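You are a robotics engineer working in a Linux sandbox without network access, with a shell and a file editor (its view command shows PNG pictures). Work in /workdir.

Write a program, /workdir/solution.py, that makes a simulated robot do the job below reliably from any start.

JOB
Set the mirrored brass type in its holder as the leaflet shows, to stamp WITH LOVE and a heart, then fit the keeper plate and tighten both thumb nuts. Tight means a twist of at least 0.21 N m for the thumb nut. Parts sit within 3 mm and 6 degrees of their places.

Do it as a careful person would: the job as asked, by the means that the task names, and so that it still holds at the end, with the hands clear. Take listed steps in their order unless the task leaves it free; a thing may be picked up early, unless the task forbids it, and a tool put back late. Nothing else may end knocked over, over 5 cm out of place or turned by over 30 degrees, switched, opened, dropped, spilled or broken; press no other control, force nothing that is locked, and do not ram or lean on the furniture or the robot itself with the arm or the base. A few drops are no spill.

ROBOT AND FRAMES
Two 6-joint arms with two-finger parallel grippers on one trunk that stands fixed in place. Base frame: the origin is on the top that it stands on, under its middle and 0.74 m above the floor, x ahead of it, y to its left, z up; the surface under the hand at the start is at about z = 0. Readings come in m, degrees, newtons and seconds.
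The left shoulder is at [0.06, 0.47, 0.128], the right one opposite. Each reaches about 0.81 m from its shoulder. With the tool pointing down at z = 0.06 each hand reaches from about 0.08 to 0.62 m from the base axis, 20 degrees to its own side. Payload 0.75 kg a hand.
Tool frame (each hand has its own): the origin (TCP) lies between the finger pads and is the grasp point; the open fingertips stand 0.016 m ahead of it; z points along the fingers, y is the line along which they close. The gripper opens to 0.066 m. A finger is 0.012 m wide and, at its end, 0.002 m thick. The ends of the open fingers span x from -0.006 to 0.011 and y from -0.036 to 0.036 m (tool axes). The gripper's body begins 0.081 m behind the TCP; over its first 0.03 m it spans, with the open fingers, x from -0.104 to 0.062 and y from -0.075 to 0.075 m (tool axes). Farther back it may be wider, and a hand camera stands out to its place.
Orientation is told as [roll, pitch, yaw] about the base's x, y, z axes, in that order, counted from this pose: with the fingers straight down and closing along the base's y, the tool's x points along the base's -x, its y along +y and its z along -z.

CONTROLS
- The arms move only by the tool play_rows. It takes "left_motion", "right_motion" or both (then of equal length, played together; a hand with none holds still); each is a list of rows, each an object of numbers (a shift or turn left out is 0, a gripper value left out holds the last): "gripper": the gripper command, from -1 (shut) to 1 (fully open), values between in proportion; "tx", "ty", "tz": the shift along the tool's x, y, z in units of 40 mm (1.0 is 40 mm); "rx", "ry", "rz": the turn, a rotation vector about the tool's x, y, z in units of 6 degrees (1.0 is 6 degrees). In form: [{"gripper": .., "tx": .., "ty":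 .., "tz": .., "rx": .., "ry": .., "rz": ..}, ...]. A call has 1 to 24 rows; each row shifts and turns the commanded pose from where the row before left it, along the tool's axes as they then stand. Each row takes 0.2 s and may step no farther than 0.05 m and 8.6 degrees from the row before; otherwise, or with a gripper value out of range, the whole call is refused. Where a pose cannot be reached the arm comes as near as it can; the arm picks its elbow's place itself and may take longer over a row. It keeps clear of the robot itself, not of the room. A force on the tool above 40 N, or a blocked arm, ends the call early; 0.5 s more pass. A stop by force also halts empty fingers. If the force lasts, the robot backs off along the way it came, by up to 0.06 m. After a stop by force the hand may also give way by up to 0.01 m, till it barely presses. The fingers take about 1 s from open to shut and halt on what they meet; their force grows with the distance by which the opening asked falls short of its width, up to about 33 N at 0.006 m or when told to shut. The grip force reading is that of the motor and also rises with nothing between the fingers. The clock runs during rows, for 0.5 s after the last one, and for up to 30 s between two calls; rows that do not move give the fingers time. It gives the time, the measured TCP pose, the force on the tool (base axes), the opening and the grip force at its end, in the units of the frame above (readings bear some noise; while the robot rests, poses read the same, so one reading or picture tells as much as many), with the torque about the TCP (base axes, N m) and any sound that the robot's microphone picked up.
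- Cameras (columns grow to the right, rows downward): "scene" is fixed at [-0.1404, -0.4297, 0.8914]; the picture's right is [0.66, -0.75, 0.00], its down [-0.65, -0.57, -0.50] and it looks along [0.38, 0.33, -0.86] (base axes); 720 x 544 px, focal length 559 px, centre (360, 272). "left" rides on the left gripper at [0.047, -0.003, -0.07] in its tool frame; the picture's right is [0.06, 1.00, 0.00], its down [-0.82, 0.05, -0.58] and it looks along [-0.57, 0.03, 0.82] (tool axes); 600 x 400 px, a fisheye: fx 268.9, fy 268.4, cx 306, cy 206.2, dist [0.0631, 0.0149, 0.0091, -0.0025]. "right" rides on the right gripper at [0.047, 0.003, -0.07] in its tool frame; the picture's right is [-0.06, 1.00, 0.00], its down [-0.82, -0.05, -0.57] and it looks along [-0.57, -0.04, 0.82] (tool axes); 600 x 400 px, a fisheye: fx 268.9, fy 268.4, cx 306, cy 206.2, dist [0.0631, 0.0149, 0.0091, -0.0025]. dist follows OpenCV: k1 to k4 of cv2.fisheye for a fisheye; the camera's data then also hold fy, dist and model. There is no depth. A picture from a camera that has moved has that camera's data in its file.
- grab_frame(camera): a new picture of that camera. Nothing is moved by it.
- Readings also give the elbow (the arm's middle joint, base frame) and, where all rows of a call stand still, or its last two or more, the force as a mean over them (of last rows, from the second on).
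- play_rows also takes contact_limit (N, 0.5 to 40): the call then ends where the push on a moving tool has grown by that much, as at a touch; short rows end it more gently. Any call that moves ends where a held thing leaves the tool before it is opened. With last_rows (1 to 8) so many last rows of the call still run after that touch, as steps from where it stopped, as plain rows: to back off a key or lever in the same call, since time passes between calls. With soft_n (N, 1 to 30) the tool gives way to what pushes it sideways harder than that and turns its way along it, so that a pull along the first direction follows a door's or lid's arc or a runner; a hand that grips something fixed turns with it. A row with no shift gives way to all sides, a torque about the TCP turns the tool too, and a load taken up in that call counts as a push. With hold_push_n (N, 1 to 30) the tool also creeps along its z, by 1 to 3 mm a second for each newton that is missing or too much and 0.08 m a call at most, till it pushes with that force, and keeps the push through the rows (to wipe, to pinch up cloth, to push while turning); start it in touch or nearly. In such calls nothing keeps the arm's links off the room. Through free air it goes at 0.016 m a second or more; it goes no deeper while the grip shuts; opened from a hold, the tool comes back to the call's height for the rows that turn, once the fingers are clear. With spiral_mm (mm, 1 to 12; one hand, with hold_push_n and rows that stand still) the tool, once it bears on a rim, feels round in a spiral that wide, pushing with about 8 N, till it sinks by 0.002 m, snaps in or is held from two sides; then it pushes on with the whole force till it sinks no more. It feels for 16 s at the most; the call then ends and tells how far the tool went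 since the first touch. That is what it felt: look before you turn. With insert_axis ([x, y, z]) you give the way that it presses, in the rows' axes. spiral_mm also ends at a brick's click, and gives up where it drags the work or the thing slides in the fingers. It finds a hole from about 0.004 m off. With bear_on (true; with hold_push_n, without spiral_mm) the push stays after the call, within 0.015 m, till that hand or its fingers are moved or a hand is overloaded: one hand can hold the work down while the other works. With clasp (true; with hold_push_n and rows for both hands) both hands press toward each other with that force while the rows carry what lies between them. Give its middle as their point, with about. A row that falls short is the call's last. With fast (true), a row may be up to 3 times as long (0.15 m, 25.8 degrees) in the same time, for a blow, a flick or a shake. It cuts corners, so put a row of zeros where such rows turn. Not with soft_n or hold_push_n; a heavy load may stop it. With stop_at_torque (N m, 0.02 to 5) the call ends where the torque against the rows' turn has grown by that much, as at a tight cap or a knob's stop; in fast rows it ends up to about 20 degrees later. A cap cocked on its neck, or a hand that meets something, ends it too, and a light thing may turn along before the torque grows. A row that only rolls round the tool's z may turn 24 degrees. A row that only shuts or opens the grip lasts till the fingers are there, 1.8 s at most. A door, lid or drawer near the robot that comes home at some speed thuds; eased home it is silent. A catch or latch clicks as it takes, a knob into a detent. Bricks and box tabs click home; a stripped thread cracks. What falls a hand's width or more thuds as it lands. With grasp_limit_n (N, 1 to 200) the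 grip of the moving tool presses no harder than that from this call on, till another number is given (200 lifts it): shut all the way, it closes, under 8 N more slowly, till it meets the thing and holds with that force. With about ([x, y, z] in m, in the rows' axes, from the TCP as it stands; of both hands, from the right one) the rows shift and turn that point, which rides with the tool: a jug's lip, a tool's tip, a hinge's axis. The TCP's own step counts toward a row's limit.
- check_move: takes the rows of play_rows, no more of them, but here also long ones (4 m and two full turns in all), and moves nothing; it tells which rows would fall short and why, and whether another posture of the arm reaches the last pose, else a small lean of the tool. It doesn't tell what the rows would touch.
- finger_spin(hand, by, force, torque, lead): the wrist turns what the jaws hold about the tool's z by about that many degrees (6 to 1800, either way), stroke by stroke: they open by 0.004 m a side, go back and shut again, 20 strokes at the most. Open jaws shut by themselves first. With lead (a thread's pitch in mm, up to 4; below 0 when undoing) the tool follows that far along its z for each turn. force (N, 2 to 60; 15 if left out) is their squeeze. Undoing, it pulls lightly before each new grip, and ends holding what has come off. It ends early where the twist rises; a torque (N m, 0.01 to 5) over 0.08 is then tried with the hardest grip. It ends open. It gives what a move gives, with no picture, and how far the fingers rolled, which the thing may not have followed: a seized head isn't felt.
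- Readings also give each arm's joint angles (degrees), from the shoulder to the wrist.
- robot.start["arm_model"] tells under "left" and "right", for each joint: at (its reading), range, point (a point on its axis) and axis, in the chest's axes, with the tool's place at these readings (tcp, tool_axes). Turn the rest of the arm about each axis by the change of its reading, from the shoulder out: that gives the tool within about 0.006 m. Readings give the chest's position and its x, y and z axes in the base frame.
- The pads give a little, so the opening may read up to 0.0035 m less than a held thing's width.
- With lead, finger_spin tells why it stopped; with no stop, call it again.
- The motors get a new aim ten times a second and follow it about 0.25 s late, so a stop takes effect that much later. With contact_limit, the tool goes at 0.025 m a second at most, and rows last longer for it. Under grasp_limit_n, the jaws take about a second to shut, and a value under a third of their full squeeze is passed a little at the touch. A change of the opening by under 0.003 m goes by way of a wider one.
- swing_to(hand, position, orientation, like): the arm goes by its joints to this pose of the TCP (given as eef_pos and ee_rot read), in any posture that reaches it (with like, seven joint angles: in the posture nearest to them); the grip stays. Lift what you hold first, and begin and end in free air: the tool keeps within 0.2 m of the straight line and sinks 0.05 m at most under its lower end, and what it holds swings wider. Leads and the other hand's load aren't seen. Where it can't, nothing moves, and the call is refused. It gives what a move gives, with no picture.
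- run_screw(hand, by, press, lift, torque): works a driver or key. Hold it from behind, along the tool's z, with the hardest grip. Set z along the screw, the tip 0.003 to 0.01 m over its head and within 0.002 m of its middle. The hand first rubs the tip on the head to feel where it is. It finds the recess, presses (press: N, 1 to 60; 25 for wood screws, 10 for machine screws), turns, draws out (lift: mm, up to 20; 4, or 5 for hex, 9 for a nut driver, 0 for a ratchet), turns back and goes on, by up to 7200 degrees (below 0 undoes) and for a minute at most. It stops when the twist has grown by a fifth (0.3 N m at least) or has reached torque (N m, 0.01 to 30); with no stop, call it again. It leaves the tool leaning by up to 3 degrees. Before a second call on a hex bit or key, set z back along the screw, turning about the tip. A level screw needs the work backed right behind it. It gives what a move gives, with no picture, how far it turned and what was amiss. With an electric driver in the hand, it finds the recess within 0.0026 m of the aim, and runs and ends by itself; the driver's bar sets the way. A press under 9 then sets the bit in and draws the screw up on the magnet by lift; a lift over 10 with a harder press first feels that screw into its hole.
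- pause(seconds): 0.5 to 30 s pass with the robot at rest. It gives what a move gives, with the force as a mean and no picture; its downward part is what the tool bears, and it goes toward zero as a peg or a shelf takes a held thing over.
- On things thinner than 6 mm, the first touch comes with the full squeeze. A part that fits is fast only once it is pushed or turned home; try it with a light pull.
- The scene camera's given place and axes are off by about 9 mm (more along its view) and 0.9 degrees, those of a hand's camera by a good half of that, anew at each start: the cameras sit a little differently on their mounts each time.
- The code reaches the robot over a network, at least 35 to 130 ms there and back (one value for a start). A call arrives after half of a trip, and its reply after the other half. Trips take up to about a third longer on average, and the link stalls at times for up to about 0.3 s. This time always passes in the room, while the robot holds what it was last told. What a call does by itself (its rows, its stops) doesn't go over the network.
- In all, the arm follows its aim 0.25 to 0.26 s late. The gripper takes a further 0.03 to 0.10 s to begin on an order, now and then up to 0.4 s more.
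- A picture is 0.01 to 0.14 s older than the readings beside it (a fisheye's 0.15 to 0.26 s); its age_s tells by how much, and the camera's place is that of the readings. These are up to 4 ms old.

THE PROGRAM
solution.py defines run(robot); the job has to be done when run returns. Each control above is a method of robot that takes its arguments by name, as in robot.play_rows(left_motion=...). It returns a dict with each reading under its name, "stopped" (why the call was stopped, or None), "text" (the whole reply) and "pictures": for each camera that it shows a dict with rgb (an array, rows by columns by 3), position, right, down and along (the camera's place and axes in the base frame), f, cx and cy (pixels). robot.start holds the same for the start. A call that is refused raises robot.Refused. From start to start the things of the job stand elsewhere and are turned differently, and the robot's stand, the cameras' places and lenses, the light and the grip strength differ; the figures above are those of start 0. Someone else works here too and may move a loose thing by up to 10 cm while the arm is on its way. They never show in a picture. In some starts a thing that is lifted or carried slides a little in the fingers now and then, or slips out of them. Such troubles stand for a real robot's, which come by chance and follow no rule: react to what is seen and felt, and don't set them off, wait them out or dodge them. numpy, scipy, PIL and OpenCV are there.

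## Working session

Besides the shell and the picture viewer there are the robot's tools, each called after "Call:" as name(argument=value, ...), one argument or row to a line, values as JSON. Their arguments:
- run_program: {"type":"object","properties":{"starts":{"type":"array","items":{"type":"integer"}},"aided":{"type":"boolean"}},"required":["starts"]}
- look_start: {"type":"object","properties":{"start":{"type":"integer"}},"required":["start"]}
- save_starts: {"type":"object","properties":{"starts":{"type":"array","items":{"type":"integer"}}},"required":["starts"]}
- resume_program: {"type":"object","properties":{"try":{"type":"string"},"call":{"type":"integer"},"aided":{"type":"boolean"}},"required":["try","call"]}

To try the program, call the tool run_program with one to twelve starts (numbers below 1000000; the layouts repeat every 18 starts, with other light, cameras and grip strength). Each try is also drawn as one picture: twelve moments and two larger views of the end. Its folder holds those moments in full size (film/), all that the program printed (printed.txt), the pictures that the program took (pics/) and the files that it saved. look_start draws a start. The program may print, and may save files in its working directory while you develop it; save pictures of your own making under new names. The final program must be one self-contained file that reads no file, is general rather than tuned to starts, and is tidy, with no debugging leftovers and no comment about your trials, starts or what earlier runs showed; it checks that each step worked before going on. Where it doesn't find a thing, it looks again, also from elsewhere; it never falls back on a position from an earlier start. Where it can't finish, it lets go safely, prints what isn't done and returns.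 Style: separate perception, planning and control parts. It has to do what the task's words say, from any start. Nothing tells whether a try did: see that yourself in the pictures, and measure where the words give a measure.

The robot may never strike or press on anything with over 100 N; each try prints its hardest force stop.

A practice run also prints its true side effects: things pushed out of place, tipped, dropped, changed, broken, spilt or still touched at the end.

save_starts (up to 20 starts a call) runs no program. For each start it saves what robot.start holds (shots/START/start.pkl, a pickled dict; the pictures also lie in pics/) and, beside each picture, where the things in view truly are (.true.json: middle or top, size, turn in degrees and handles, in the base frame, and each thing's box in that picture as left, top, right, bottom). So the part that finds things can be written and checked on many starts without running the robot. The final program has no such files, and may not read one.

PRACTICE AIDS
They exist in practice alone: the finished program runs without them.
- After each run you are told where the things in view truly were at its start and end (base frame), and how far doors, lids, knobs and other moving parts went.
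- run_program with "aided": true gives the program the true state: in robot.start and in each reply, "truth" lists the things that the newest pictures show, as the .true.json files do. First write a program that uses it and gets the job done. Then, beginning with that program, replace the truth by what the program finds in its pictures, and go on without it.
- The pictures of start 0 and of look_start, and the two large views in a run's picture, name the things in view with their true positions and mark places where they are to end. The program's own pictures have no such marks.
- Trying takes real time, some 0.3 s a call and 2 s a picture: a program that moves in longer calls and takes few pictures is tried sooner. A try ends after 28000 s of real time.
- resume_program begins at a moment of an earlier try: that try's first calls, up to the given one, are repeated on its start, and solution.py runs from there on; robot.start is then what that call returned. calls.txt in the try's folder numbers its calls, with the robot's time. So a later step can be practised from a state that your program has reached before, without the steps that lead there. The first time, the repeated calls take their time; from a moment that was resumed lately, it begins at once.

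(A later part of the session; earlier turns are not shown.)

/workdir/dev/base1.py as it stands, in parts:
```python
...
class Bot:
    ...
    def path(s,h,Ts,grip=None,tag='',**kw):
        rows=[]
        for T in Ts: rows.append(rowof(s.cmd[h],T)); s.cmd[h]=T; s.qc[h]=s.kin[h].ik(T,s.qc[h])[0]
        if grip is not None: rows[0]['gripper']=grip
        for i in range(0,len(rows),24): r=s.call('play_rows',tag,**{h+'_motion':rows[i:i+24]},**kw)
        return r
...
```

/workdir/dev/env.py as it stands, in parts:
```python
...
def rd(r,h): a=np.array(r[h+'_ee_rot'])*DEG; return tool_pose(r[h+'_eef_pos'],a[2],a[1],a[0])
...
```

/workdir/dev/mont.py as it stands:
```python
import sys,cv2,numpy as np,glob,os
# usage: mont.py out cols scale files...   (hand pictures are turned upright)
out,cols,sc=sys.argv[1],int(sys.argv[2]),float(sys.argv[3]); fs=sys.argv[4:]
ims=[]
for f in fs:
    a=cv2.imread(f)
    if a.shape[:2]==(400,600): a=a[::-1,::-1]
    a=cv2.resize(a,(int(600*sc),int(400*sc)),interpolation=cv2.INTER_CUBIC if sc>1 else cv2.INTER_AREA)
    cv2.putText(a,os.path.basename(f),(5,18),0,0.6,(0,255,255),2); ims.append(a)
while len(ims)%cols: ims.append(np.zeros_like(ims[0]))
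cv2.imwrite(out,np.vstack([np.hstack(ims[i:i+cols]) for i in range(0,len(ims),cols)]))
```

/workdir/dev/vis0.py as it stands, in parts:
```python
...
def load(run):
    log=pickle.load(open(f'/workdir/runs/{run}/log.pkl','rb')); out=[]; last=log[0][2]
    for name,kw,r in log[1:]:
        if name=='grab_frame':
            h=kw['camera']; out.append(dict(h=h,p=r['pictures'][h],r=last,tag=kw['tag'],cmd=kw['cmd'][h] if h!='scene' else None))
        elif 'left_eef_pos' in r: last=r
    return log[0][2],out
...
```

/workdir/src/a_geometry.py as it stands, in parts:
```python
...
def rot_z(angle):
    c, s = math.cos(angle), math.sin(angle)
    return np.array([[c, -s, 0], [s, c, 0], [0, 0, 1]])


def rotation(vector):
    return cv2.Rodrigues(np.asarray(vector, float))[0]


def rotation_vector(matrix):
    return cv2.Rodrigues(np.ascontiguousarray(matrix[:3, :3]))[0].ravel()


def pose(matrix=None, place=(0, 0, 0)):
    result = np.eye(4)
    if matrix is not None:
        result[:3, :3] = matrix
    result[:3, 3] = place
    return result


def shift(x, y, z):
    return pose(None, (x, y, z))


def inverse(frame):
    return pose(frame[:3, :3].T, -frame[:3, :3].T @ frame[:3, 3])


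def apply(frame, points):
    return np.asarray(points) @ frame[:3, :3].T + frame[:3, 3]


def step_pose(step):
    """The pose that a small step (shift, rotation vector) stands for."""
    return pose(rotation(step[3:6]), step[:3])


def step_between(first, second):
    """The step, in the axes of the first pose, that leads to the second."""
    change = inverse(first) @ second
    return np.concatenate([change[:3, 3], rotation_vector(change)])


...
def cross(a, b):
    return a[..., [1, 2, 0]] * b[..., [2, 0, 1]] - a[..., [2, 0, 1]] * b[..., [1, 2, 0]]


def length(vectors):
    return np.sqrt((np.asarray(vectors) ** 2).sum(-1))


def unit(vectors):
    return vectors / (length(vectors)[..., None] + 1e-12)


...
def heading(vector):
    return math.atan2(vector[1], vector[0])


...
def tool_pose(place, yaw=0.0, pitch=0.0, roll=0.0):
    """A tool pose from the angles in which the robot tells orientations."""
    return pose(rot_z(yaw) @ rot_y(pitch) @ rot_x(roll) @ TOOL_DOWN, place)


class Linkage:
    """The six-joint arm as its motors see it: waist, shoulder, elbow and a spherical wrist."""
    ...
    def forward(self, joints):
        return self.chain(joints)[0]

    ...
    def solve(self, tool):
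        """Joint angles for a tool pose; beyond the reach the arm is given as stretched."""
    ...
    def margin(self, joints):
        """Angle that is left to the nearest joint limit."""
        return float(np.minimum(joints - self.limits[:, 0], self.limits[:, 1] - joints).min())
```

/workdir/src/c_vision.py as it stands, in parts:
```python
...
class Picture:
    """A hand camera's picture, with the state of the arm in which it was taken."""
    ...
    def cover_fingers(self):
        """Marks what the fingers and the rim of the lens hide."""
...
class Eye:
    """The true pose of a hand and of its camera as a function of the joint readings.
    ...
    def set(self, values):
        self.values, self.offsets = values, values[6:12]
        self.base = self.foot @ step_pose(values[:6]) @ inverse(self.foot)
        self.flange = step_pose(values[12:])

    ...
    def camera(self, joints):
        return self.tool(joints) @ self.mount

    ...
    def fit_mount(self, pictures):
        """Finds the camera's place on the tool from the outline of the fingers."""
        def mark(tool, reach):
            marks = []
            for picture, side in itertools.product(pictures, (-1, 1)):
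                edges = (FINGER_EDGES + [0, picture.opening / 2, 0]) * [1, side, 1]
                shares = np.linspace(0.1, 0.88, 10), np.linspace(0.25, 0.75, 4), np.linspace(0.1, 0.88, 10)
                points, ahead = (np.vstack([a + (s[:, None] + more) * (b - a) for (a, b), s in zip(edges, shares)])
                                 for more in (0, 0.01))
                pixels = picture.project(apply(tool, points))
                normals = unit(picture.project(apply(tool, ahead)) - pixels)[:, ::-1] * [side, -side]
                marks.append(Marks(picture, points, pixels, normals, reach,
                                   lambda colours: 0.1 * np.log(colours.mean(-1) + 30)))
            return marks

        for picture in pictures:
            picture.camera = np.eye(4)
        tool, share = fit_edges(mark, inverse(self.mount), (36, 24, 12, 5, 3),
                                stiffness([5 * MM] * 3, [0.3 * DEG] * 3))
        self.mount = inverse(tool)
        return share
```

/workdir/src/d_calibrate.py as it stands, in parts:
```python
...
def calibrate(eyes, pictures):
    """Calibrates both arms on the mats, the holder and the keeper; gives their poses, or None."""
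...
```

View /tmp/a.png

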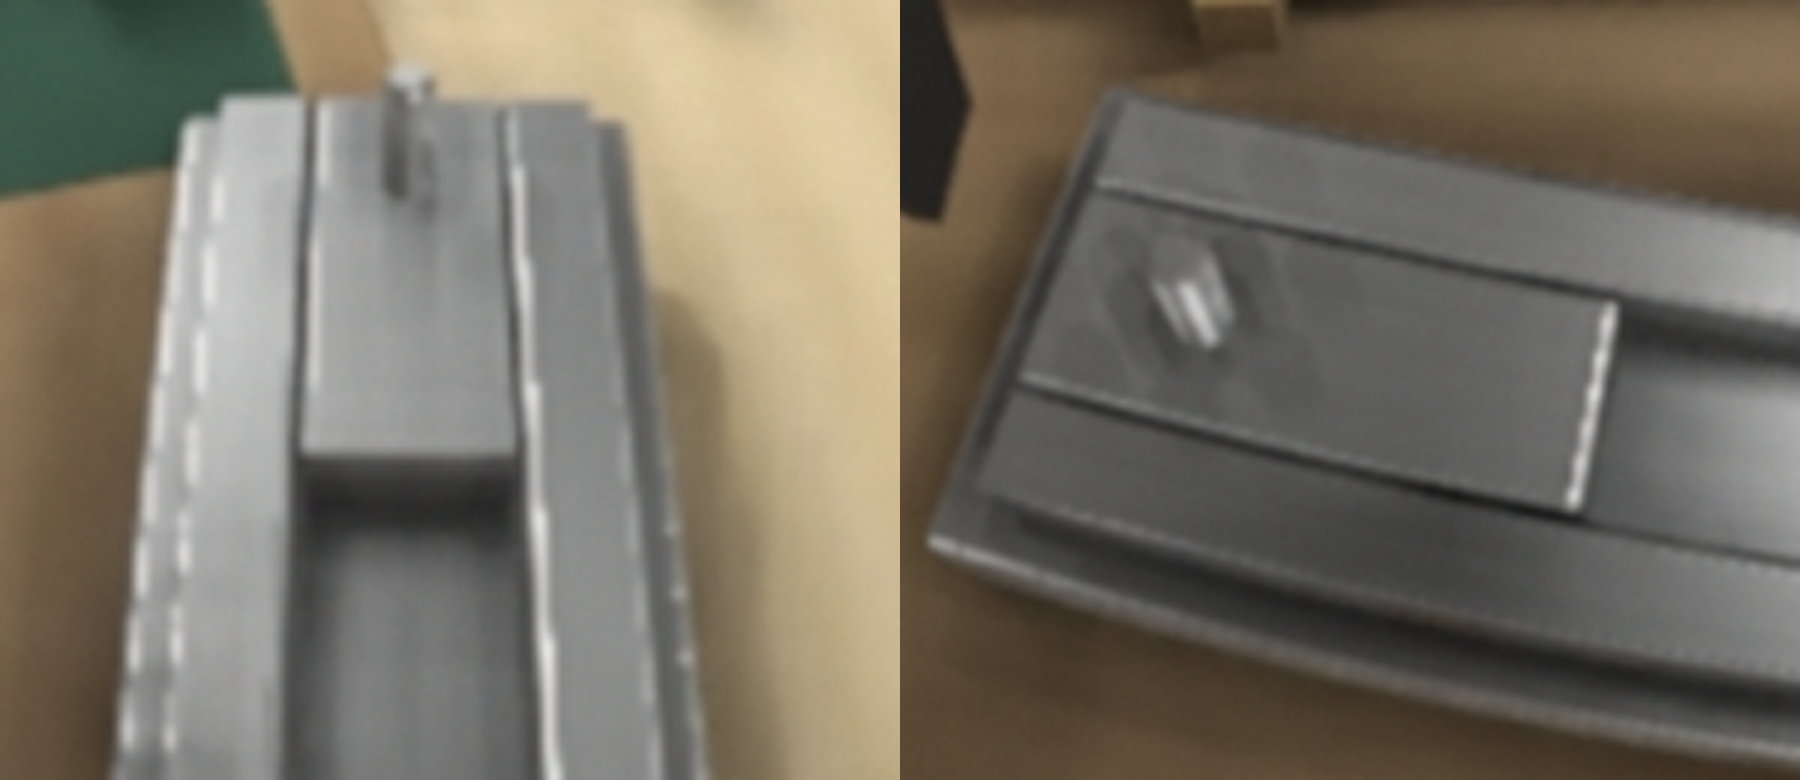

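```bash
cd /workdir/src; cat > m_control.py <<'E'


# ======================================================================================
# Control
# ======================================================================================

class Setback(Exception):
    """A step did not work as planned."""


class Rig:
    """The robot with its latest readings and its two hands."""

    def __init__(self, robot):
        self.robot, self.readings = robot, robot.start
        self.hands = [Hand(self, "left", 1), Hand(self, "right", -1)]

    def call(self, control, **arguments):
        reply = getattr(self.robot, control)(**arguments)
        if "left_eef_pos" in reply:
            self.readings = reply
        return reply


class Hand:
    """One arm, moved by true poses.

    Friction lets each joint stand still while its command crosses a dead band. The hand
    keeps track of where in that band the command lies (the lead) and takes up the slack.
    """

    STILL = np.array([0.02, 0.03, 0.05, 0.08, 0.06, 0.15]) * DEG
    FULL_OPENING = 66 * MM

    def __init__(self, rig, name, side):
        self.rig, self.name, self.side = rig, name, side
        self.linkage = Linkage(rig.readings, name)
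        self.eye = Eye(self.linkage, rig.readings["pictures"][name], self.read_pose())
        self.band = np.array([0.3, 0.7, 0.6, 0.3, 0.22, 0.3]) * DEG
        self.lead = np.zeros(6)

    def read(self, key):
        return self.rig.readings[f"{self.name}_{key}"]

    def read_pose(self):
        roll, pitch, yaw = np.array(self.read("ee_rot")) * DEG
        return tool_pose(self.read("eef_pos"), yaw, pitch, roll)

    @property
    def joints(self):
        return self.linkage.solve(self.read_pose())

    @property
    def tool(self):
        return self.eye.tool(self.joints)

    @property
    def opening(self):
        return self.read("gripper_width")

    def look(self):
        data = self.rig.call("grab_frame", camera=self.name)["pictures"][self.name]
        picture = Picture(data["rgb"], self.eye, self.joints, self.opening)
        picture.cover_fingers()
        return picture

    def send(self, rows, **options):
        reply = self.rig.call("play_rows", **{f"{self.name}_motion": rows}, **options)
        return reply["stopped"]

    def grip(self, opening, **options):
        self.send([{"gripper": 2 * opening / self.FULL_OPENING - 1}], **options)

    def follow(self, goals, opening=None, touch=False, rest=0, **options):
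        """Leads the joints through a list of goals; with touch, something may hold them back."""
        first = self.joints
        at, lead, side = first, self.lead, np.zeros(6)
        commands = [at + lead]
        for goal in goals:
            moves = np.abs(goal - at) > self.STILL
            side = np.where(moves, np.sign(goal - at), side)
            lead = np.where(moves, side * self.band, lead)
            if len(commands) == 1 and len(goals) > 1:
                commands.append(at + lead)
            at = np.where(moves, goal, at)
            commands.append(at + lead)
        poses = [self.linkage.forward(c) for c in commands]
        steps = [step_between(a, b) / ([40 * MM] * 3 + [6 * DEG] * 3) for a, b in zip(poses, poses[1:])]
        rows = [dict(zip(("tx", "ty", "tz", "rx", "ry", "rz"), map(float, s))) for s in steps]
        rows += [{}] * rest
        if opening is not None:
            rows[0]["gripper"] = 2 * opening / self.FULL_OPENING - 1
        if any(length(s[:3]) > 1.24 or length(s[3:]) > 1.42 for s in steps):
            options["fast"] = True
        for start in range(0, len(rows), 24):
            stopped = self.send(rows[start:start + 24], **options)
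            if stopped:
                self.lead = np.zeros(6)
                raise Setback(f"the {self.name} arm was stopped: {stopped}")
        before, self.lead = self.lead, commands[-1] - self.joints
        if not touch:
            travel = np.abs(self.joints - first)
            driven = (side != 0) & (travel > 2 * self.STILL)
            turned = driven & (side * before < -0.6 * self.band) & (travel.max() < 5 * DEG)
            self.band = np.where(turned, self.band + 0.15 * (side * self.lead - self.band), self.band)
            self.band = np.clip(self.band, 0.1 * DEG, 1.2 * DEG)
            self.lead = np.where(driven, side * self.band, np.clip(self.lead, -self.band, self.band))

    def route(self, first, last, step, turn=18 * DEG):
        """Joint goals along a straight line; the wrist rolls evenly and within its range."""
        rolls = self.eye.joints(first)[5], self.eye.joints(last)[5]
        swing = cross(first[:3, 2], last[:3, 2])
        swing = unit(swing) * math.atan2(length(swing), first[:3, 2] @ last[:3, 2])
        angle = max(length(rotation_vector(inverse(first) @ last)), abs(rolls[1] - rolls[0]))
        count = math.ceil(max(length(last[:3, 3] - first[:3, 3]) / step, angle / turn, 1))
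        goals = []
        for share in np.arange(1, count + 1) / count:
            place = first[:3, 3] + share * (last[:3, 3] - first[:3, 3])
            goal = self.eye.joints(pose(rotation(share * swing) @ first[:3, :3], place))
            goal[5] = rolls[0] + share * (rolls[1] - rolls[0])
            goals.append(goal)
        return goals

    def move(self, *targets, step=40 * MM, **options):
        poses = (self.tool,) + targets
        self.follow([g for a, b in zip(poses, poses[1:]) for g in self.route(a, b, step)], **options)

    def settle(self, target, within=(0.7 * MM, 0.5 * MM, 1 * MM), tries=3):
        """Corrects the pose till it lies within these distances along the tool's axes."""
        for _ in range(tries):
            error = step_between(self.tool, target)
            if (np.abs(error[:3]) < within).all() and length(error[3:]) < 0.8 * DEG:
                return
            self.move(target)
E
cat > p_job.py <<'E'


# ======================================================================================
# The job
# ======================================================================================

# Places (for the left hand), yaw, pitch and roll from which each hand first looks at the table.
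SURVEY = [((0.30, 0.32, 0.20), 0, 10, 0), ((0.35, 0.26, 0.16), 0, 0, 0), ((0.33, 0.08, 0.16), 0, 0, 0),
          ((0.21, 0.07, 0.15), 0, 10, 0), ((0.17, 0.24, 0.20), 0, 15, 0), ((0.26, 0.27, 0.16), 90, 0, 0),
          ((0.23, 0.04, 0.11), 90, 0, 0), ((0.26, 0.16, 0.14), -45, 0, 25), ((0.24, 0.10, 0.11), -90, 0, 0),
          ((0.24, 0.17, 0.15), -170, 0, 0), ((0.20, 0.27, 0.17), -90, 0, 0)]


def mirrored(hand, place, yaw=0, pitch=0, roll=0):
    return tool_pose(np.array(place) * [1, hand.side, 1], hand.side * yaw * DEG, pitch * DEG,
                     hand.side * roll * DEG)


def park(hand):
    hand.move(mirrored(hand, (0.24, 0.40, 0.20)))


def survey(rig):
    pictures = []
    park(rig.hands[1])
    for hand in rig.hands:
        for view in SURVEY:
            hand.move(mirrored(hand, *view), rest=1)
            pictures.append(hand.look())
        park(hand)
    return pictures
E
cd ../dev; cat > hooks.py <<'E'


# ---- dev hooks
import os,sys,pickle,time,json,glob,copy,traceback
np.set_printoptions(linewidth=220,precision=2,suppress=True)
_LOG=open('log.txt','a'); _PICS=[]; _DATA={}; _N=[0]; _RIG=[]
def log(*a):
    print(f"[{_N[0]} t={_RIG[0].readings['t']:.0f} cpu={time.process_time():.0f}]" if _RIG else '',*a,file=_LOG,flush=True)
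_call=Rig.call
def _c(self,control,**a):
    if not _RIG: _RIG.append(self)
    r=_call(self,control,**a); _N[0]+=1
    if r['stopped'] or control not in('play_rows','grab_frame') or 'sound' in r['text'].lower() or 'hear' in r['text'].lower(): log(control,{k:v for k,v in a.items() if 'motion' not in k},'STOP' if r['stopped'] else '',r['stopped'],'|',' / '.join(l for l in r['text'].split('\n') if not l.startswith(('left_','right_','chest','t:','left joints','right joints')))[:700])
    return r
Rig.call=_c
_look=Hand.look
def _l(self):
    p=_look(self); p.n=_N[0]; p.hand=self.name; _PICS.append((p.n,self.name,p.joints,p.opening,_DATA.get('tag'))); return p
Hand.look=_l
def _short(n): return n.replace('letter ','').replace(' type block','').replace('steel type ','').replace('black ','').replace('thumb ','').replace(' plate','')
def _truth():
    s=int(os.getcwd().split('start')[-1].split('_')[0]); d={}
    for f in glob.glob(f'/workdir/shots/{s%18}/pics/*.true.json'):
        for t in json.load(open(f))['things']:
            k=_short(t['name']); d[k+str(t['centre'][1]) if k=='nut' or k[:4]=='type' else k]=t
    return d
def _dump(**k):
    _DATA.update(k); rig=_RIG[0]
    pickle.dump(dict(_DATA,pics=_PICS,start={k:v for k,v in rig.robot.start.items() if k not in('truth',)},eyes={h.name:(h.eye.values,h.eye.mount) for h in rig.hands}),open('dump.pkl','wb'))
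E
cat > build.sh <<'E'
#!/bin/sh
# usage: build.sh [dev main]   (without: the final program)
cd /workdir; if [ -n "$1" ]; then cat src/[a-y]_*.py dev/hooks.py dev/$1 > solution.py; else cat src/[a-y]_*.py > solution.py; fi; python3 -m py_compile solution.py && rm -rf __pycache__ && wc -l solution.py
E
chmod +x build.sh; cat > m_collect.py <<'E'
def run(robot):
    rig=Rig(robot); rng=np.random.default_rng(1); T=_truth()
    try:
        _DATA['tag']='survey'; pics=survey(rig); log('survey done')
        ps=calibrate([h.eye for h in rig.hands],pics); _dump(poses=ps); log(*[f'{k} {v[:3,3]*1e3} {rotation_vector(v)/DEG}' for k,v in ps.items()])
        kc=np.array(T['keeper']['centre']); W=ps['keeper']@shift(-kc[0],-kc[1],-.02); W=pose(rot_z(heading(ps['board'][:3,0]))); W[:2,3]=(ps['keeper'][:3,3]-W[:3,:3]@kc)[:2]; _DATA['W']=W
        bx=ps['board'][0,3]; S=[]
        for hand in rig.hands:
            hub=mirrored(hand,(0.24,0.24,0.13))
            for k,t in T.items():
                if k in('holder','keeper') or k[:4]=='type': continue
                c=apply(W,t['centre'])
                if (c[1]>0)!=(hand.side>0): continue
                _DATA['tag']=k; n=0
                for trial in range(30):
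                    yaw=(t['yaw']+90*rng.integers(4)+rng.normal()*8)*DEG
                    tool=tool_pose([c[0],c[1],t['foot_top_z'][1]+.045],yaw); tool[:2,3]+=rng.normal(size=2)*.004
                    if hand.linkage.margin(hand.eye.joints(tool))<2*DEG or c[0]>bx+.115: tool[:3,3]+=unit(hub[:3,3]-tool[:3,3])*[1,1,0]*.05
                    body=apply(tool,np.array([[-.104,0,0],[.062,0,0],[0,.075,0],[0,-.075,0],[-.05,0,0]]))
                    if hand.linkage.margin(hand.eye.joints(tool))<2*DEG or length(body[:,:2]).min()<.065 or body[:,0].max()>bx+.2 or length(body[:,:2]-hand.linkage.shoulder[:2]).min()<.13 or length(tool[:2,3]-hand.linkage.shoulder[:2])<.17: continue
                    up=lambda a: shift(0,0,max(0,.105-a[2,3]))@a
                    via=[up(hand.tool)]+([hub] if min(length(hand.tool[:2,3]),length(tool[:2,3]))<.17 else [])
                    hand.move(*via,up(tool),tool,rest=1); hand.look(); n+=1
                    if n==(2 if t['tilt'] or k[:3]=='nut' else 1): break
            hand.move(shift(0,0,.04)@hand.tool,hub)
            _DATA['tag']='servo'; base=ps['holder']@tool_pose([0,.03*hand.side,.085],-hand.side*90*DEG); hand.move(shift(0,0,.03)@base,base)
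            for i in range(14):
                tg=base@step_pose(np.r_[rng.normal(size=3)*[.002,.0015,.001],0,0,rng.normal()*.02])
                if i%4==3: tg=tg@shift(0,0,.02)
                for j in range(3):
                    q0=hand.joints; l0=hand.lead.copy(); hand.move(tg,step=.006); e=step_between(tg,hand.tool); S.append((hand.name,i,j,e,q0,hand.eye.joints(tg),hand.joints,l0,hand.band.copy(),hand.read('contact_force')))
                if i%2: hand.look()
            hand.move(hub)
            if hand.side<0:
                _DATA['tag']='leaf'
                for y in(-.17,-.12): hand.move(tool_pose([bx+.08,ps['board'][1,3]+y,.12],0,-25*DEG),rest=1); hand.look()
                hand.move(hub)
            park(hand)
    except Exception: log(traceback.format_exc()); print('EXC')
    _dump(servo=S)
E
./build.sh m_collect.py
```

```text
874 solution.py
```

Call:
run_program(
  starts=[1,2,4,6,9,15],
)

```text
start 1: the program crashed; ended at 50 s after 47 calls; force stops 0; side effects: none; picture: runs/006_start1/film.png
truly, at the start (base frame, m): steel type holder middle [0.152, -0.018, 0.024], turned 72.0 degrees; letter w type block middle [0.166, 0.195, 0.017], turned 163.0 degrees; letter i type block middle [0.294, -0.067, 0.025], turned 29.0 degrees; letter t type block middle [0.245, -0.347, 0.017], turned 135.0 degrees; letter h type block middle [0.292, -0.001, 0.025], turned 149.0 degrees; blank type block middle [0.405, 0.094, 0.021], turned -153.0 degrees; letter l type block middle [0.32, -0.236, 0.025], turned -4.0 degrees; letter o type block middle [0.239, 0.368, 0.017], turned 124.0 degrees; letter v type block middle [0.173, -0.344, 0.017], turned -11.0 degrees; letter e type block middle [0.255, 0.003, 0.025], turned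 -83.0 degrees; heart type block middle [0.267, 0.314, 0.025], turned 78.0 degrees; black keeper plate middle [0.34, 0.01, 0.023], turned -90.0 degrees; thumb nut middle [0.45, 0.015, 0.009], turned 94.0 degrees; thumb nut middle [0.255, 0.098, 0.015], turned 25.0 degrees; type board middle [0.32, 0.01, 0.01], turned -90.0 degrees; letter n type block middle [0.295, 0.21, 0.025], turned -90.0 degrees
truly, at the end (base frame, m): steel type holder middle [0.152, -0.018, 0.024], turned 72.0 degrees; letter w type block middle [0.166, 0.195, 0.017], turned 163.0 degrees; letter i type block middle [0.294, -0.067, 0.025], turned 29.0 degrees; letter t type block middle [0.245, -0.347, 0.017], turned 135.0 degrees; letter h type block middle [0.292, -0.001, 0.025], turned 149.0 degrees; blank type block middle [0.405, 0.094, 0.021], turned -153.0 degrees; letter l type block middle [0.32, -0.236, 0.025], turned -4.0 degrees; letter o type block middle [0.239, 0.368, 0.017], turned 124.0 degrees; letter v type block middle [0.173, -0.344, 0.017], turned -11.0 degrees; letter e type block middle [0.255, 0.003, 0.025], turned -83.0 degrees; heart type block middle [0.267, 0.314, 0.025], turned 78.0 degrees; black keeper plate middle [0.34, 0.01, 0.023], turned -90.0 degrees; thumb nut middle [0.45, 0.015, 0.009], turned 94.0 degrees; thumb nut middle [0.255, 0.098, 0.015], turned 25.0 degrees; letter a type block middle [0.24, 0.24, 0.025], turned -90.0 degrees; letter n type block middle [0.295, 0.21, 0.025], turned -90.0 degrees
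EXC
Traceback (most recent call last):
  File "solution.py", line 874, in run
    _dump(servo=S)
                ^
UnboundLocalError: cannot access local variable 'S' where it is not associated with a value

start 2: the program crashed; ended at 54 s after 47 calls; force stops 0; side effects: none; picture: runs/006_start2/film.png
truly, at the start (base frame, m): steel type holder middle [0.204, 0.052, 0.027], turned -90.0 degrees; letter w type block middle [0.094, 0.346, 0.017], turned -170.0 degrees; letter i type block middle [0.123, -0.264, 0.007], turned -173.0 degrees; letter t type block middle [0.368, -0.129, 0.025], turned -109.0 degrees; letter h type block middle [0.129, 0.05, 0.007], turned 26.0 degrees; blank type block middle [0.262, 0.345, 0.021], turned 152.0 degrees; letter l type block middle [0.143, -0.195, 0.017], turned -97.0 degrees; letter o type block middle [0.117, 0.108, 0.017], turned 36.0 degrees; letter v type block middle [0.248, -0.28, 0.007], turned -69.0 degrees; letter e type block middle [0.203, -0.248, 0.025], turned -134.0 degrees; heart type block middle [0.154, 0.229, 0.025], turned 0.0 degrees; black keeper plate middle [0.292, 0.052, 0.023], turned -90.0 degrees; thumb nut middle [0.329, 0.358, 0.015], turned -118.0 degrees; thumb nut middle [0.384, -0.054, 0.015], turned -55.0 degrees; letter s type block middle [0.301, 0.252, 0.025], turned -90.0 degrees; type board middle [0.272, 0.052, 0.01], turned -90.0 degrees
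truly, at the end (base frame, m): steel type holder middle [0.204, 0.052, 0.027], turned -90.0 degrees; letter w type block middle [0.094, 0.346, 0.017], turned -170.0 degrees; letter i type block middle [0.123, -0.264, 0.007], turned -173.0 degrees; letter t type block middle [0.368, -0.129, 0.025], turned -109.0 degrees; letter h type block middle [0.129, 0.05, 0.007], turned 26.0 degrees; blank type block middle [0.262, 0.345, 0.021], turned 152.0 degrees; letter l type block middle [0.143, -0.195, 0.017], turned -97.0 degrees; letter o type block middle [0.117, 0.108, 0.017], turned 36.0 degrees; letter v type block middle [0.248, -0.28, 0.007], turned -69.0 degrees; letter e type block middle [0.203, -0.248, 0.025], turned -134.0 degrees; heart type block middle [0.154, 0.229, 0.025], turned 0.0 degrees; black keeper plate middle [0.292, 0.052, 0.023], turned -90.0 degrees; thumb nut middle [0.329, 0.358, 0.015], turned -118.0 degrees; thumb nut middle [0.384, -0.054, 0.015], turned -55.0 degrees; letter a type block middle [0.191, 0.282, 0.025], turned -90.0 degrees; letter n type block middle [0.246, 0.252, 0.025], turned -90.0 degrees
EXC
Traceback (most recent call last):
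  File "solution.py", line 874, in run
    _dump(servo=S)
                ^
UnboundLocalError: cannot access local variable 'S' where it is not associated with a value

start 4: the program crashed; ended at 55 s after 47 calls; force stops 0; side effects: none; picture: runs/006_start4/film.png
truly, at the start (base frame, m): steel type holder middle [0.145, -0.019, 0.026], turned 82.0 degrees; letter w type block middle [0.23, 0.092, 0.025], turned -115.0 degrees; letter i type block middle [0.118, -0.31, 0.007], turned -166.0 degrees; letter t type block middle [0.312, -0.151, 0.025], turned -36.0 degrees; letter h type block middle [0.363, -0.24, 0.025], turned 142.0 degrees; blank type block middle [0.337, -0.017, 0.021], turned 137.0 degrees; letter l type block middle [0.241, -0.14, 0.025], turned 69.0 degrees; letter o type block middle [0.065, 0.324, 0.017], turned 6.0 degrees; letter v type block middle [0.244, -0.097, 0.025], turned -8.0 degrees; letter e type block middle [0.384, -0.289, 0.025], turned -39.0 degrees; heart type block middle [0.089, 0.247, 0.017], turned -98.0 degrees; black keeper plate middle [0.29, 0.01, 0.023], turned -90.0 degrees; thumb nut middle [0.058, 0.122, 0.007], turned -6.0 degrees; thumb nut middle [0.2, 0.156, 0.015], turned -145.0 degrees; type leaflet middle [0.528, -0.016, 0.133], turned -87.0 degrees; type board middle [0.27, 0.01, 0.01], turned -90.0 degrees
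truly, at the end (base frame, m): steel type holder middle [0.145, -0.019, 0.026], turned 82.0 degrees; letter w type block middle [0.23, 0.092, 0.025], turned -115.0 degrees; letter i type block middle [0.118, -0.31, 0.007], turned -166.0 degrees; letter t type block middle [0.312, -0.151, 0.025], turned -36.0 degrees; letter h type block middle [0.363, -0.24, 0.025], turned 142.0 degrees; blank type block middle [0.337, -0.017, 0.021], turned 137.0 degrees; letter l type block middle [0.241, -0.14, 0.025], turned 69.0 degrees; letter o type block middle [0.065, 0.324, 0.017], turned 6.0 degrees; letter v type block middle [0.244, -0.097, 0.025], turned -8.0 degrees; letter e type block middle [0.384, -0.289, 0.025], turned -39.0 degrees; heart type block middle [0.089, 0.247, 0.017], turned -98.0 degrees; black keeper plate middle [0.29, 0.01, 0.023], turned -90.0 degrees; thumb nut middle [0.058, 0.122, 0.007], turned -6.0 degrees; thumb nut middle [0.2, 0.156, 0.015], turned -145.0 degrees; letter a type block middle [0.19, 0.24, 0.025], turned -90.0 degrees; letter n type block middle [0.245, 0.21, 0.025], turned -90.0 degrees
EXC
Traceback (most recent call last):
  File "solution.py", line 874, in run
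    _dump(servo=S)
                ^
UnboundLocalError: cannot access local variable 'S' where it is not associated with a value

start 6: the program crashed; ended at 50 s after 47 calls; force stops 0; side effects: none; picture: runs/006_start6/film.png
truly, at the start (base frame, m): steel type holder middle [0.202, -0.04, 0.027], turned -90.0 degrees; letter w type block middle [0.22, 0.303, 0.009], turned -15.0 degrees; letter i type block middle [0.353, -0.159, 0.025], turned -133.0 degrees; letter t type block middle [0.413, -0.245, 0.007], turned 157.0 degrees; letter h type block middle [0.342, -0.266, 0.025], turned -75.0 degrees; blank type block middle [0.198, 0.296, 0.007], turned -97.0 degrees; letter l type block middle [0.002, -0.141, 0.017], turned 41.0 degrees; letter o type block middle [0.079, 0.234, 0.017], turned 75.0 degrees; letter v type block middle [0.124, -0.357, 0.007], turned -169.0 degrees; letter e type block middle [0.104, -0.086, 0.017], turned -110.0 degrees; heart type block middle [0.344, 0.25, 0.025], turned -78.0 degrees; black keeper plate middle [0.29, -0.04, 0.023], turned -90.0 degrees; thumb nut middle [0.102, 0.138, 0.007], turned -154.0 degrees; thumb nut middle [0.268, -0.413, 0.007], turned 113.0 degrees; type board middle [0.27, -0.04, 0.01], turned -90.0 degrees; letter s type block middle [0.3, 0.16, 0.025], turned -90.0 degrees
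truly, at the end (base frame, m): steel type holder middle [0.202, -0.04, 0.027], turned -90.0 degrees; letter w type block middle [0.22, 0.303, 0.009], turned -15.0 degrees; letter i type block middle [0.353, -0.159, 0.025], turned -133.0 degrees; letter t type block middle [0.413, -0.245, 0.007], turned 157.0 degrees; letter h type block middle [0.342, -0.266, 0.025], turned -75.0 degrees; blank type block middle [0.198, 0.296, 0.007], turned -97.0 degrees; letter l type block middle [0.002, -0.141, 0.017], turned 41.0 degrees; letter o type block middle [0.079, 0.234, 0.017], turned 75.0 degrees; letter v type block middle [0.124, -0.357, 0.007], turned -169.0 degrees; letter e type block middle [0.104, -0.086, 0.017], turned -110.0 degrees; heart type block middle [0.344, 0.25, 0.025], turned -78.0 degrees; black keeper plate middle [0.29, -0.04, 0.023], turned -90.0 degrees; thumb nut middle [0.102, 0.138, 0.007], turned -154.0 degrees; thumb nut middle [0.268, -0.413, 0.007], turned 113.0 degrees; letter a type block middle [0.19, 0.19, 0.025], turned -90.0 degrees; letter n type block middle [0.245, 0.16, 0.025], turned -90.0 degrees
EXC
Traceback (most recent call last):
  File "solution.py", line 874, in run
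    _dump(servo=S)
                ^
UnboundLocalError: cannot access local variable 'S' where it is not associated with a value

start 9: the program crashed; ended at 52 s after 47 calls; force stops 0; side effects: none; picture: runs/006_start9/film.png
truly, at the start (base frame, m): steel type holder middle [0.202, 0.06, 0.027], turned -90.0 degrees; letter w type block middle [0.384, 0.115, 0.025], turned -97.0 degrees; letter i type block middle [0.388, 0.068, 0.025], turned -83.0 degrees; letter t type block middle [0.232, -0.189, 0.025], turned 159.0 degrees; letter h type block middle [0.424, 0.045, 0.009], turned 105.0 degrees; blank type block middle [0.335, 0.049, 0.021], turned -86.0 degrees; letter l type block middle [0.117, -0.196, 0.009], turned 89.0 degrees; letter o type block middle [0.209, 0.419, 0.017], turned 63.0 degrees; letter v type block middle [0.207, -0.288, 0.017], turned -77.0 degrees; letter e type block middle [0.116, 0.054, 0.017], turned 89.0 degrees; heart type block middle [0.367, 0.399, 0.017], turned 68.0 degrees; black keeper plate middle [0.29, 0.06, 0.023], turned -90.0 degrees; thumb nut middle [0.075, 0.247, 0.007], turned 102.0 degrees; thumb nut middle [0.356, -0.025, 0.015], turned 113.0 degrees; letter s type block middle [0.3, 0.26, 0.025], turned -90.0 degrees; letter n type block middle [0.245, 0.26, 0.025], turned -90.0 degrees
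truly, at the end (base frame, m): steel type holder middle [0.202, 0.06, 0.027], turned -90.0 degrees; letter w type block middle [0.384, 0.115, 0.025], turned -97.0 degrees; letter i type block middle [0.388, 0.068, 0.025], turned -83.0 degrees; letter t type block middle [0.232, -0.189, 0.025], turned 159.0 degrees; letter h type block middle [0.424, 0.045, 0.009], turned 105.0 degrees; blank type block middle [0.335, 0.049, 0.021], turned -86.0 degrees; letter l type block middle [0.117, -0.196, 0.009], turned 89.0 degrees; letter o type block middle [0.209, 0.419, 0.017], turned 63.0 degrees; letter v type block middle [0.207, -0.288, 0.017], turned -77.0 degrees; letter e type block middle [0.116, 0.054, 0.017], turned 89.0 degrees; heart type block middle [0.367, 0.399, 0.017], turned 68.0 degrees; black keeper plate middle [0.29, 0.06, 0.023], turned -90.0 degrees; thumb nut middle [0.075, 0.247, 0.007], turned 102.0 degrees; thumb nut middle [0.356, -0.025, 0.015], turned 113.0 degrees; letter a type block middle [0.19, 0.29, 0.025], turned -90.0 degrees; letter n type block middle [0.245, 0.26, 0.025], turned -90.0 degrees
EXC
Traceback (most recent call last):
  File "solution.py", line 874, in run
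    _dump(servo=S)
                ^
UnboundLocalError: cannot access local variable 'S' where it is not associated with a value

start 15: the program crashed; ended at 51 s after 47 calls; force stops 0; side effects: none; picture: runs/006_start15/film.png
truly, at the start (base frame, m): steel type holder middle [0.162, -0.099, 0.019], turned 88.0 degrees; letter w type block middle [0.234, 0.233, 0.025], turned -115.0 degrees; letter i type block middle [0.27, -0.093, 0.025], turned -63.0 degrees; letter t type block middle [0.465, -0.175, 0.007], turned -174.0 degrees; letter h type block middle [0.347, -0.329, 0.015], turned 13.0 degrees; blank type block middle [0.47, 0.056, 0.007], turned 31.0 degrees; letter l type block middle [0.426, -0.122, 0.025], turned 134.0 degrees; letter o type block middle [0.467, -0.02, 0.007], turned 139.0 degrees; letter v type block middle [0.258, -0.134, 0.025], turned 30.0 degrees; letter e type block middle [0.396, -0.002, 0.025], turned -154.0 degrees; heart type block middle [0.334, 0.312, 0.017], turned -167.0 degrees; black keeper plate middle [0.343, -0.039, 0.023], turned -90.0 degrees; thumb nut middle [0.417, 0.197, 0.015], turned -171.0 degrees; thumb nut middle [0.255, -0.031, 0.015], turned -134.0 degrees; letter s type block middle [0.352, 0.161, 0.025], turned -89.0 degrees; letter n type block middle [0.297, 0.16, 0.025], turned -89.0 degrees
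truly, at the end (base frame, m): steel type holder middle [0.162, -0.099, 0.019], turned 88.0 degrees; letter w type block middle [0.234, 0.233, 0.025], turned -115.0 degrees; letter i type block middle [0.27, -0.093, 0.025], turned -63.0 degrees; letter t type block middle [0.465, -0.175, 0.007], turned -174.0 degrees; letter h type block middle [0.347, -0.329, 0.015], turned 13.0 degrees; blank type block middle [0.47, 0.056, 0.007], turned 31.0 degrees; letter l type block middle [0.426, -0.122, 0.025], turned 134.0 degrees; letter o type block middle [0.467, -0.02, 0.007], turned 139.0 degrees; letter v type block middle [0.258, -0.134, 0.025], turned 30.0 degrees; letter e type block middle [0.396, -0.002, 0.025], turned -154.0 degrees; heart type block middle [0.334, 0.312, 0.017], turned -167.0 degrees; black keeper plate middle [0.343, -0.039, 0.023], turned -90.0 degrees; thumb nut middle [0.417, 0.197, 0.015], turned -171.0 degrees; thumb nut middle [0.255, -0.031, 0.015], turned -134.0 degrees; letter a type block middle [0.241, 0.19, 0.025], turned -89.0 degrees; letter n type block middle [0.297, 0.16, 0.025], turned -89.0 degrees
EXC
Traceback (most recent call last):
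  File "solution.py", line 874, in run
    _dump(servo=S)
                ^
UnboundLocalError: cannot access local variable 'S' where it is not associated with a value
```

```bash
cd /workdir; cat runs/006_start1/log.txt; tail -n 1 runs/006_start*/log.txt; tail -4 runs/006_start1/calls.txt | cut -c1-400
```

```text
[47 t=50 cpu=1] survey done
[47 t=50 cpu=1] Traceback (most recent call last):
  File "solution.py", line 839, in run
    ps=calibrate([h.eye for h in rig.hands],pics); _dump(poses=ps); log(*[f'{k} {v[:3,3]*1e3} {rotation_vector(v)/DEG}' for k,v in ps.items()])
                                                                                                                                   ^^^^^^^^
AttributeError: 'NoneType' object has no attribute 'items'

==> runs/006_start1/log.txt <==


==> runs/006_start15/log.txt <==


==> runs/006_start2/log.txt <==


==> runs/006_start4/log.txt <==


==> runs/006_start6/log.txt <==


==> runs/006_start9/log.txt <==

44 46.0 s grab_frame
45 47.9 s play_rows
46 48.0 s grab_frame
47 49.7 s play_rows
```

```bash
cd /workdir/src; python3 - <<'E'
s=open('c_vision.py').read()
s=s.replace("""            picture.camera = np.eye(4)
""","""            picture.camera, picture.clear[:] = np.eye(4), 1
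""")
open('c_vision.py','w').write(s)
E
cd ../dev; cat >> env.py <<'E'
def loadrun(run,cal=True,tags=None):
    "dump, eyes, pictures of a run"
    D=pickle.load(open(f'/workdir/runs/{run}/dump.pkl','rb')); st=D['start']
    eyes={h:Eye(Linkage(st,h),st['pictures'][h],rd(st,h)) for h in('left','right')}
    if cal:
        for h,e in eyes.items(): e.set(D['eyes'][h][0]); e.mount=D['eyes'][h][1]
    P=[]
    for n,h,q,w,tag in D['pics']:
        if tags is not None and not tags(tag): continue
        p=Picture(cv2.imread(f'/workdir/runs/{run}/pics/{n:03d}_{h}.png')[...,::-1],eyes[h],q,w); p.n,p.hand,p.tag=n,h,tag; p.cover_fingers(); P.append(p)
    return D,eyes,P
E
cat > t3.py <<'E'
from env import *
for run in sys.argv[1:]:
    D,eyes,pics=loadrun(run,False,lambda t:t=='survey'); t=time.time()
    ps=calibrate(list(eyes.values()),pics)
    if ps is None: print(run,'fail'); continue
    print(run,round(time.time()-t,1),*[f'{k} {v[:3,3]*1e3} {rotation_vector(v)/DEG}' for k,v in ps.items()])
    for h,e in eyes.items():
        sl=np.array([step_between(e.camera(p.joints),p.camera) for p in pics if p.eye is e])
        print('   ',h,e.values[:3]*1e3,e.values[3:6]/DEG,e.values[6:12]/DEG,e.values[12:15]*1e3,e.values[15:]/DEG,'slack',sl.std(0)*[1e3,1e3,1e3,57,57,57])
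E
python3 t3.py 006_start{1,2,4,6,9,15} | tr -s ' '; cd ..; python3 dev/mont.py /tmp/a.png 4 0.7 runs/006_start15/pics/0{0[1-9],1?,2[0-5]}_left.png
```

```text
[ WARN:0@0.046] global loadsave.cpp:275 findDecoder imread_('/workdir/runs/006_start1/pics/005_left.png'): can't open/read file: check file path/integrity
Traceback (most recent call last):
  File "/workdir/dev/t3.py", line 3, in <module>
    D,eyes,pics=loadrun(run,False,lambda t:t=='survey'); t=time.time()
                ~~~~~~~^^^^^^^^^^^^^^^^^^^^^^^^^^^^^^^^
  File "/workdir/dev/env.py", line 36, in loadrun
    p=Picture(cv2.imread(f'/workdir/runs/{run}/pics/{n:03d}_{h}.png')[...,::-1],eyes[h],q,w); p.n,p.hand,p.tag=n,h,tag; p.cover_fingers(); P.append(p)
              ~~~~~~~~~~~~~~~~~~~~~~~~~~~~~~~~~~~~~~~~~~~~~~~~~~~~~~~^^^^^^^^^^
TypeError: 'NoneType' object is not subscriptable
```

View /tmp/a.png

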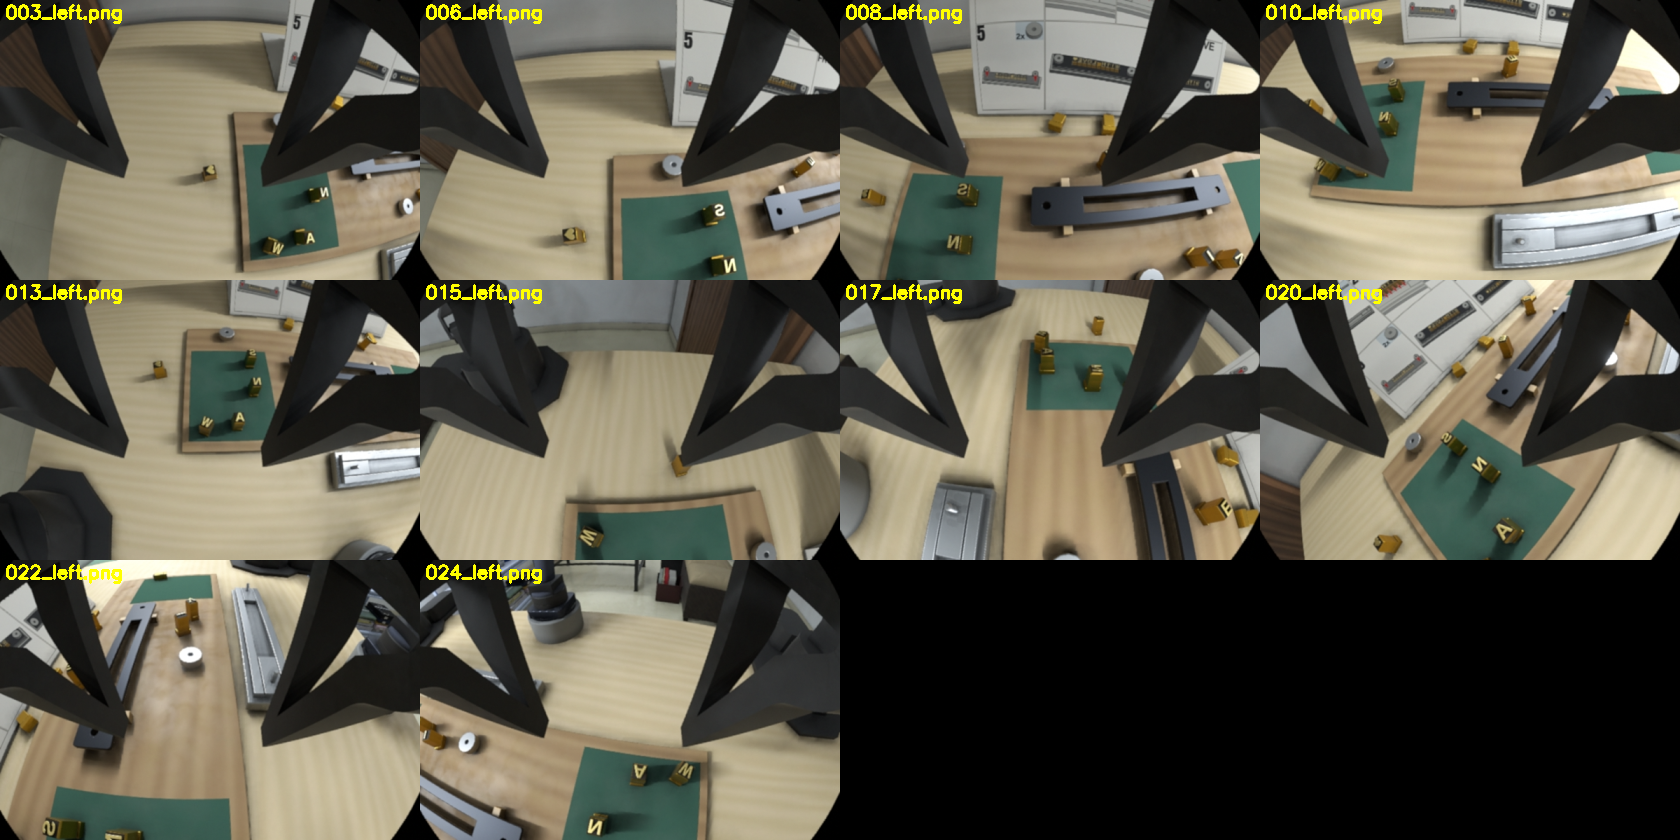

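```bash
cd /workdir/dev; python3 - <<'E'
s=open('env.py').read()
s=s.replace("""    P=[]
    for n,h,q,w,tag in D['pics']:
""","""    P=[]; F={h:sorted(glob.glob(f'/workdir/runs/{run}/pics/*_{h}.png'),key=lambda f:int(os.path.basename(f).split('_')[0]))[1:] for h in eyes}
    for n,h,q,w,tag in D['pics']:
        f=F[h].pop(0)
""").replace("""cv2.imread(f'/workdir/runs/{run}/pics/{n:03d}_{h}.png')""","cv2.imread(f)").replace("p.n,p.hand,p.tag=n,h,tag","p.n,p.hand,p.tag,p.file=n,h,tag,f")
open('env.py','w').write(s)
E
python3 t3.py 006_start{1,2,4,6,9,15} | tr -s ' '
```

```text
006_start1 2.6 board [317.51 10.78 -0. ] [-0. -0. -0.35] holder [150.64 -15.81 4.89] [ 0.32 -4.67 -18.41] keeper [338. 10.59 19.45] [-0.25 1.66 -0.42]
 left [-0.14 -0.31 1.23] [-0.11 -0.24 -0.07] [-1.1 0.52 0.17 2.76 -0.31 1.12] [ 0.05 0.48 -0.98] [ 0.25 -0.02 0.01] slack [0.05 0.09 0.04 0.02 0.01 0.01]
 right [0.15 0.3 0.32] [ 0.35 -0.04 -0.06] [-1.01 0.39 -0.05 2.04 1.73 -0.76] [-0.05 0.19 -1.17] [ 0.03 -0.4 -0.01] slack [0.06 0.06 0.03 0.01 0.02 0.01]
006_start2 2.4 board [266.57 53.12 -0. ] [-0. 0. 0.66] holder [198.19 52.35 6.66] [-0.14 0.42 0.67] keeper [286.77 53.57 19.71] [-0.35 0.91 0.65]
 left [-0.03 0.88 0.49] [ 0.3 -0.18 -0.02] [ 0.35 0.05 0. -0.46 2.19 -1.27] [-0.13 0.17 -0.3 ] [ 0.19 -0.11 -0.01] slack [0.02 0.04 0.04 0.01 0.01 0.01]
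 right [ 0.03 -0.88 0.62] [ 0.04 -0.4 -0.01] [-0.27 0.66 -0.07 1.45 1.08 3.47] [ 0.27 0.15 -1.06] [-0.12 -0.19 0.03] slack [0.03 0.04 0.02 0.01 0.01 0.01]
006_start4 2.4 board [271.94 12.14 0. ] [ 0. -0. 0.3] holder [149.56 -16.93 7.12] [ 0.36 -11.28 -7.51] keeper [291.98 12.06 19.94] [-0.1 0.72 0.3 ]
 left [-0.01 -0.16 -1.39] [ 0.26 0.08 -0.02] [-0.3 -0.04 -0.51 1.75 0.65 1.02] [-0.1 0.07 -0.61] [ 0.18 -0.01 0.01] slack [0.03 0.03 0.02 0.01 0.01 0.01]
 right [0. 0.18 0.17] [0.16 0.43 0.02] [-0.14 -0.2 -0.33 1.09 -0.86 -4.25] [-0.08 0.05 0.07] [-0.14 -0.16 -0.04] slack [0.04 0.04 0.04 0.01 0.01 0.01]
006_start6 2.2 board [274.76 -37.46 0. ] [-0. 0. -0.35] holder [206.6 -36.82 7.04] [ 0.18 -0.08 -0.31] keeper [294.88 -37.64 20.35] [ 0.03 4.26 -0.3 ]
 left [-0.17 -1.66 -0.38] [ 0.43 -0.24 -0.14] [-1.88 0.68 -0.6 6.03 -2.1 0.8 ] [ 0.31 0.33 -1.14] [ 0.16 -0.06 0.01] slack [0.05 0.07 0.04 0.01 0.01 0.01]
 right [ 0.19 1.66 -1.66] [ 0.45 0.19 -0.02] [-0.88 0.4 -0.24 1.55 -0.45 3.14] [-0.02 0.16 -1.74] [-0.12 -0.06 0.03] slack [0.05 0.07 0.06 0.01 0.01 0.01]
006_start9 2.2 board [265.87 60.02 0. ] [ 0. 0. -0.03] holder [197.55 60.05 6.73] [-0.07 0.22 -0.01] keeper [285.97 60.07 20.09] [-0.2 0.72 -0.03]
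 left [-0.04 1.75 -2.1 ] [-0.32 -0.36 -0.03] [ 0.74 0.39 -0.23 -2.3 1.48 -0.86] [-0.31 0.44 -0.78] [ 0.32 -0.11 -0.01] slack [0.05 0.07 0.04 0.01 0.01 0.01]
 right [ 0.05 -1.72 0.65] [-0.05 -0.13 -0.01] [-0.34 0.18 0.04 1.1 1.23 0.74] [-0.1 0.11 -0.03] [-0.16 -0.13 0.01] slack [0.07 0.06 0.04 0.01 0.02 0.01]
006_start15 2.2 board [330.81 -35.24 0. ] [-0. 0. 1.45] holder [167.48 -96.95 -0.39] [-0.03 0.33 -1.4 ] keeper [349.06 -35.1 19.85] [-0.14 4.93 0.89]
 left [ 0. 1.39 -0.06] [ 0.19 -0.34 -0. ] [ 0.29 0.22 0.28 0.87 -0.77 2.87] [-0.08 0.28 -1.87] [ 0.09 -0.02 0.03] slack [0.03 0.05 0.02 0.01 0.01 0.01]
 right [ 0. -1.35 -0.63] [0.19 0.09 0.01] [-0.44 0.3 -0.49 2.97 -2.02 2.4 ] [-0.25 -0.21 -1.2 ] [-0.14 0. 0.02] slack [0.07 0.07 0.05 0.01 0.02 0.01]
```

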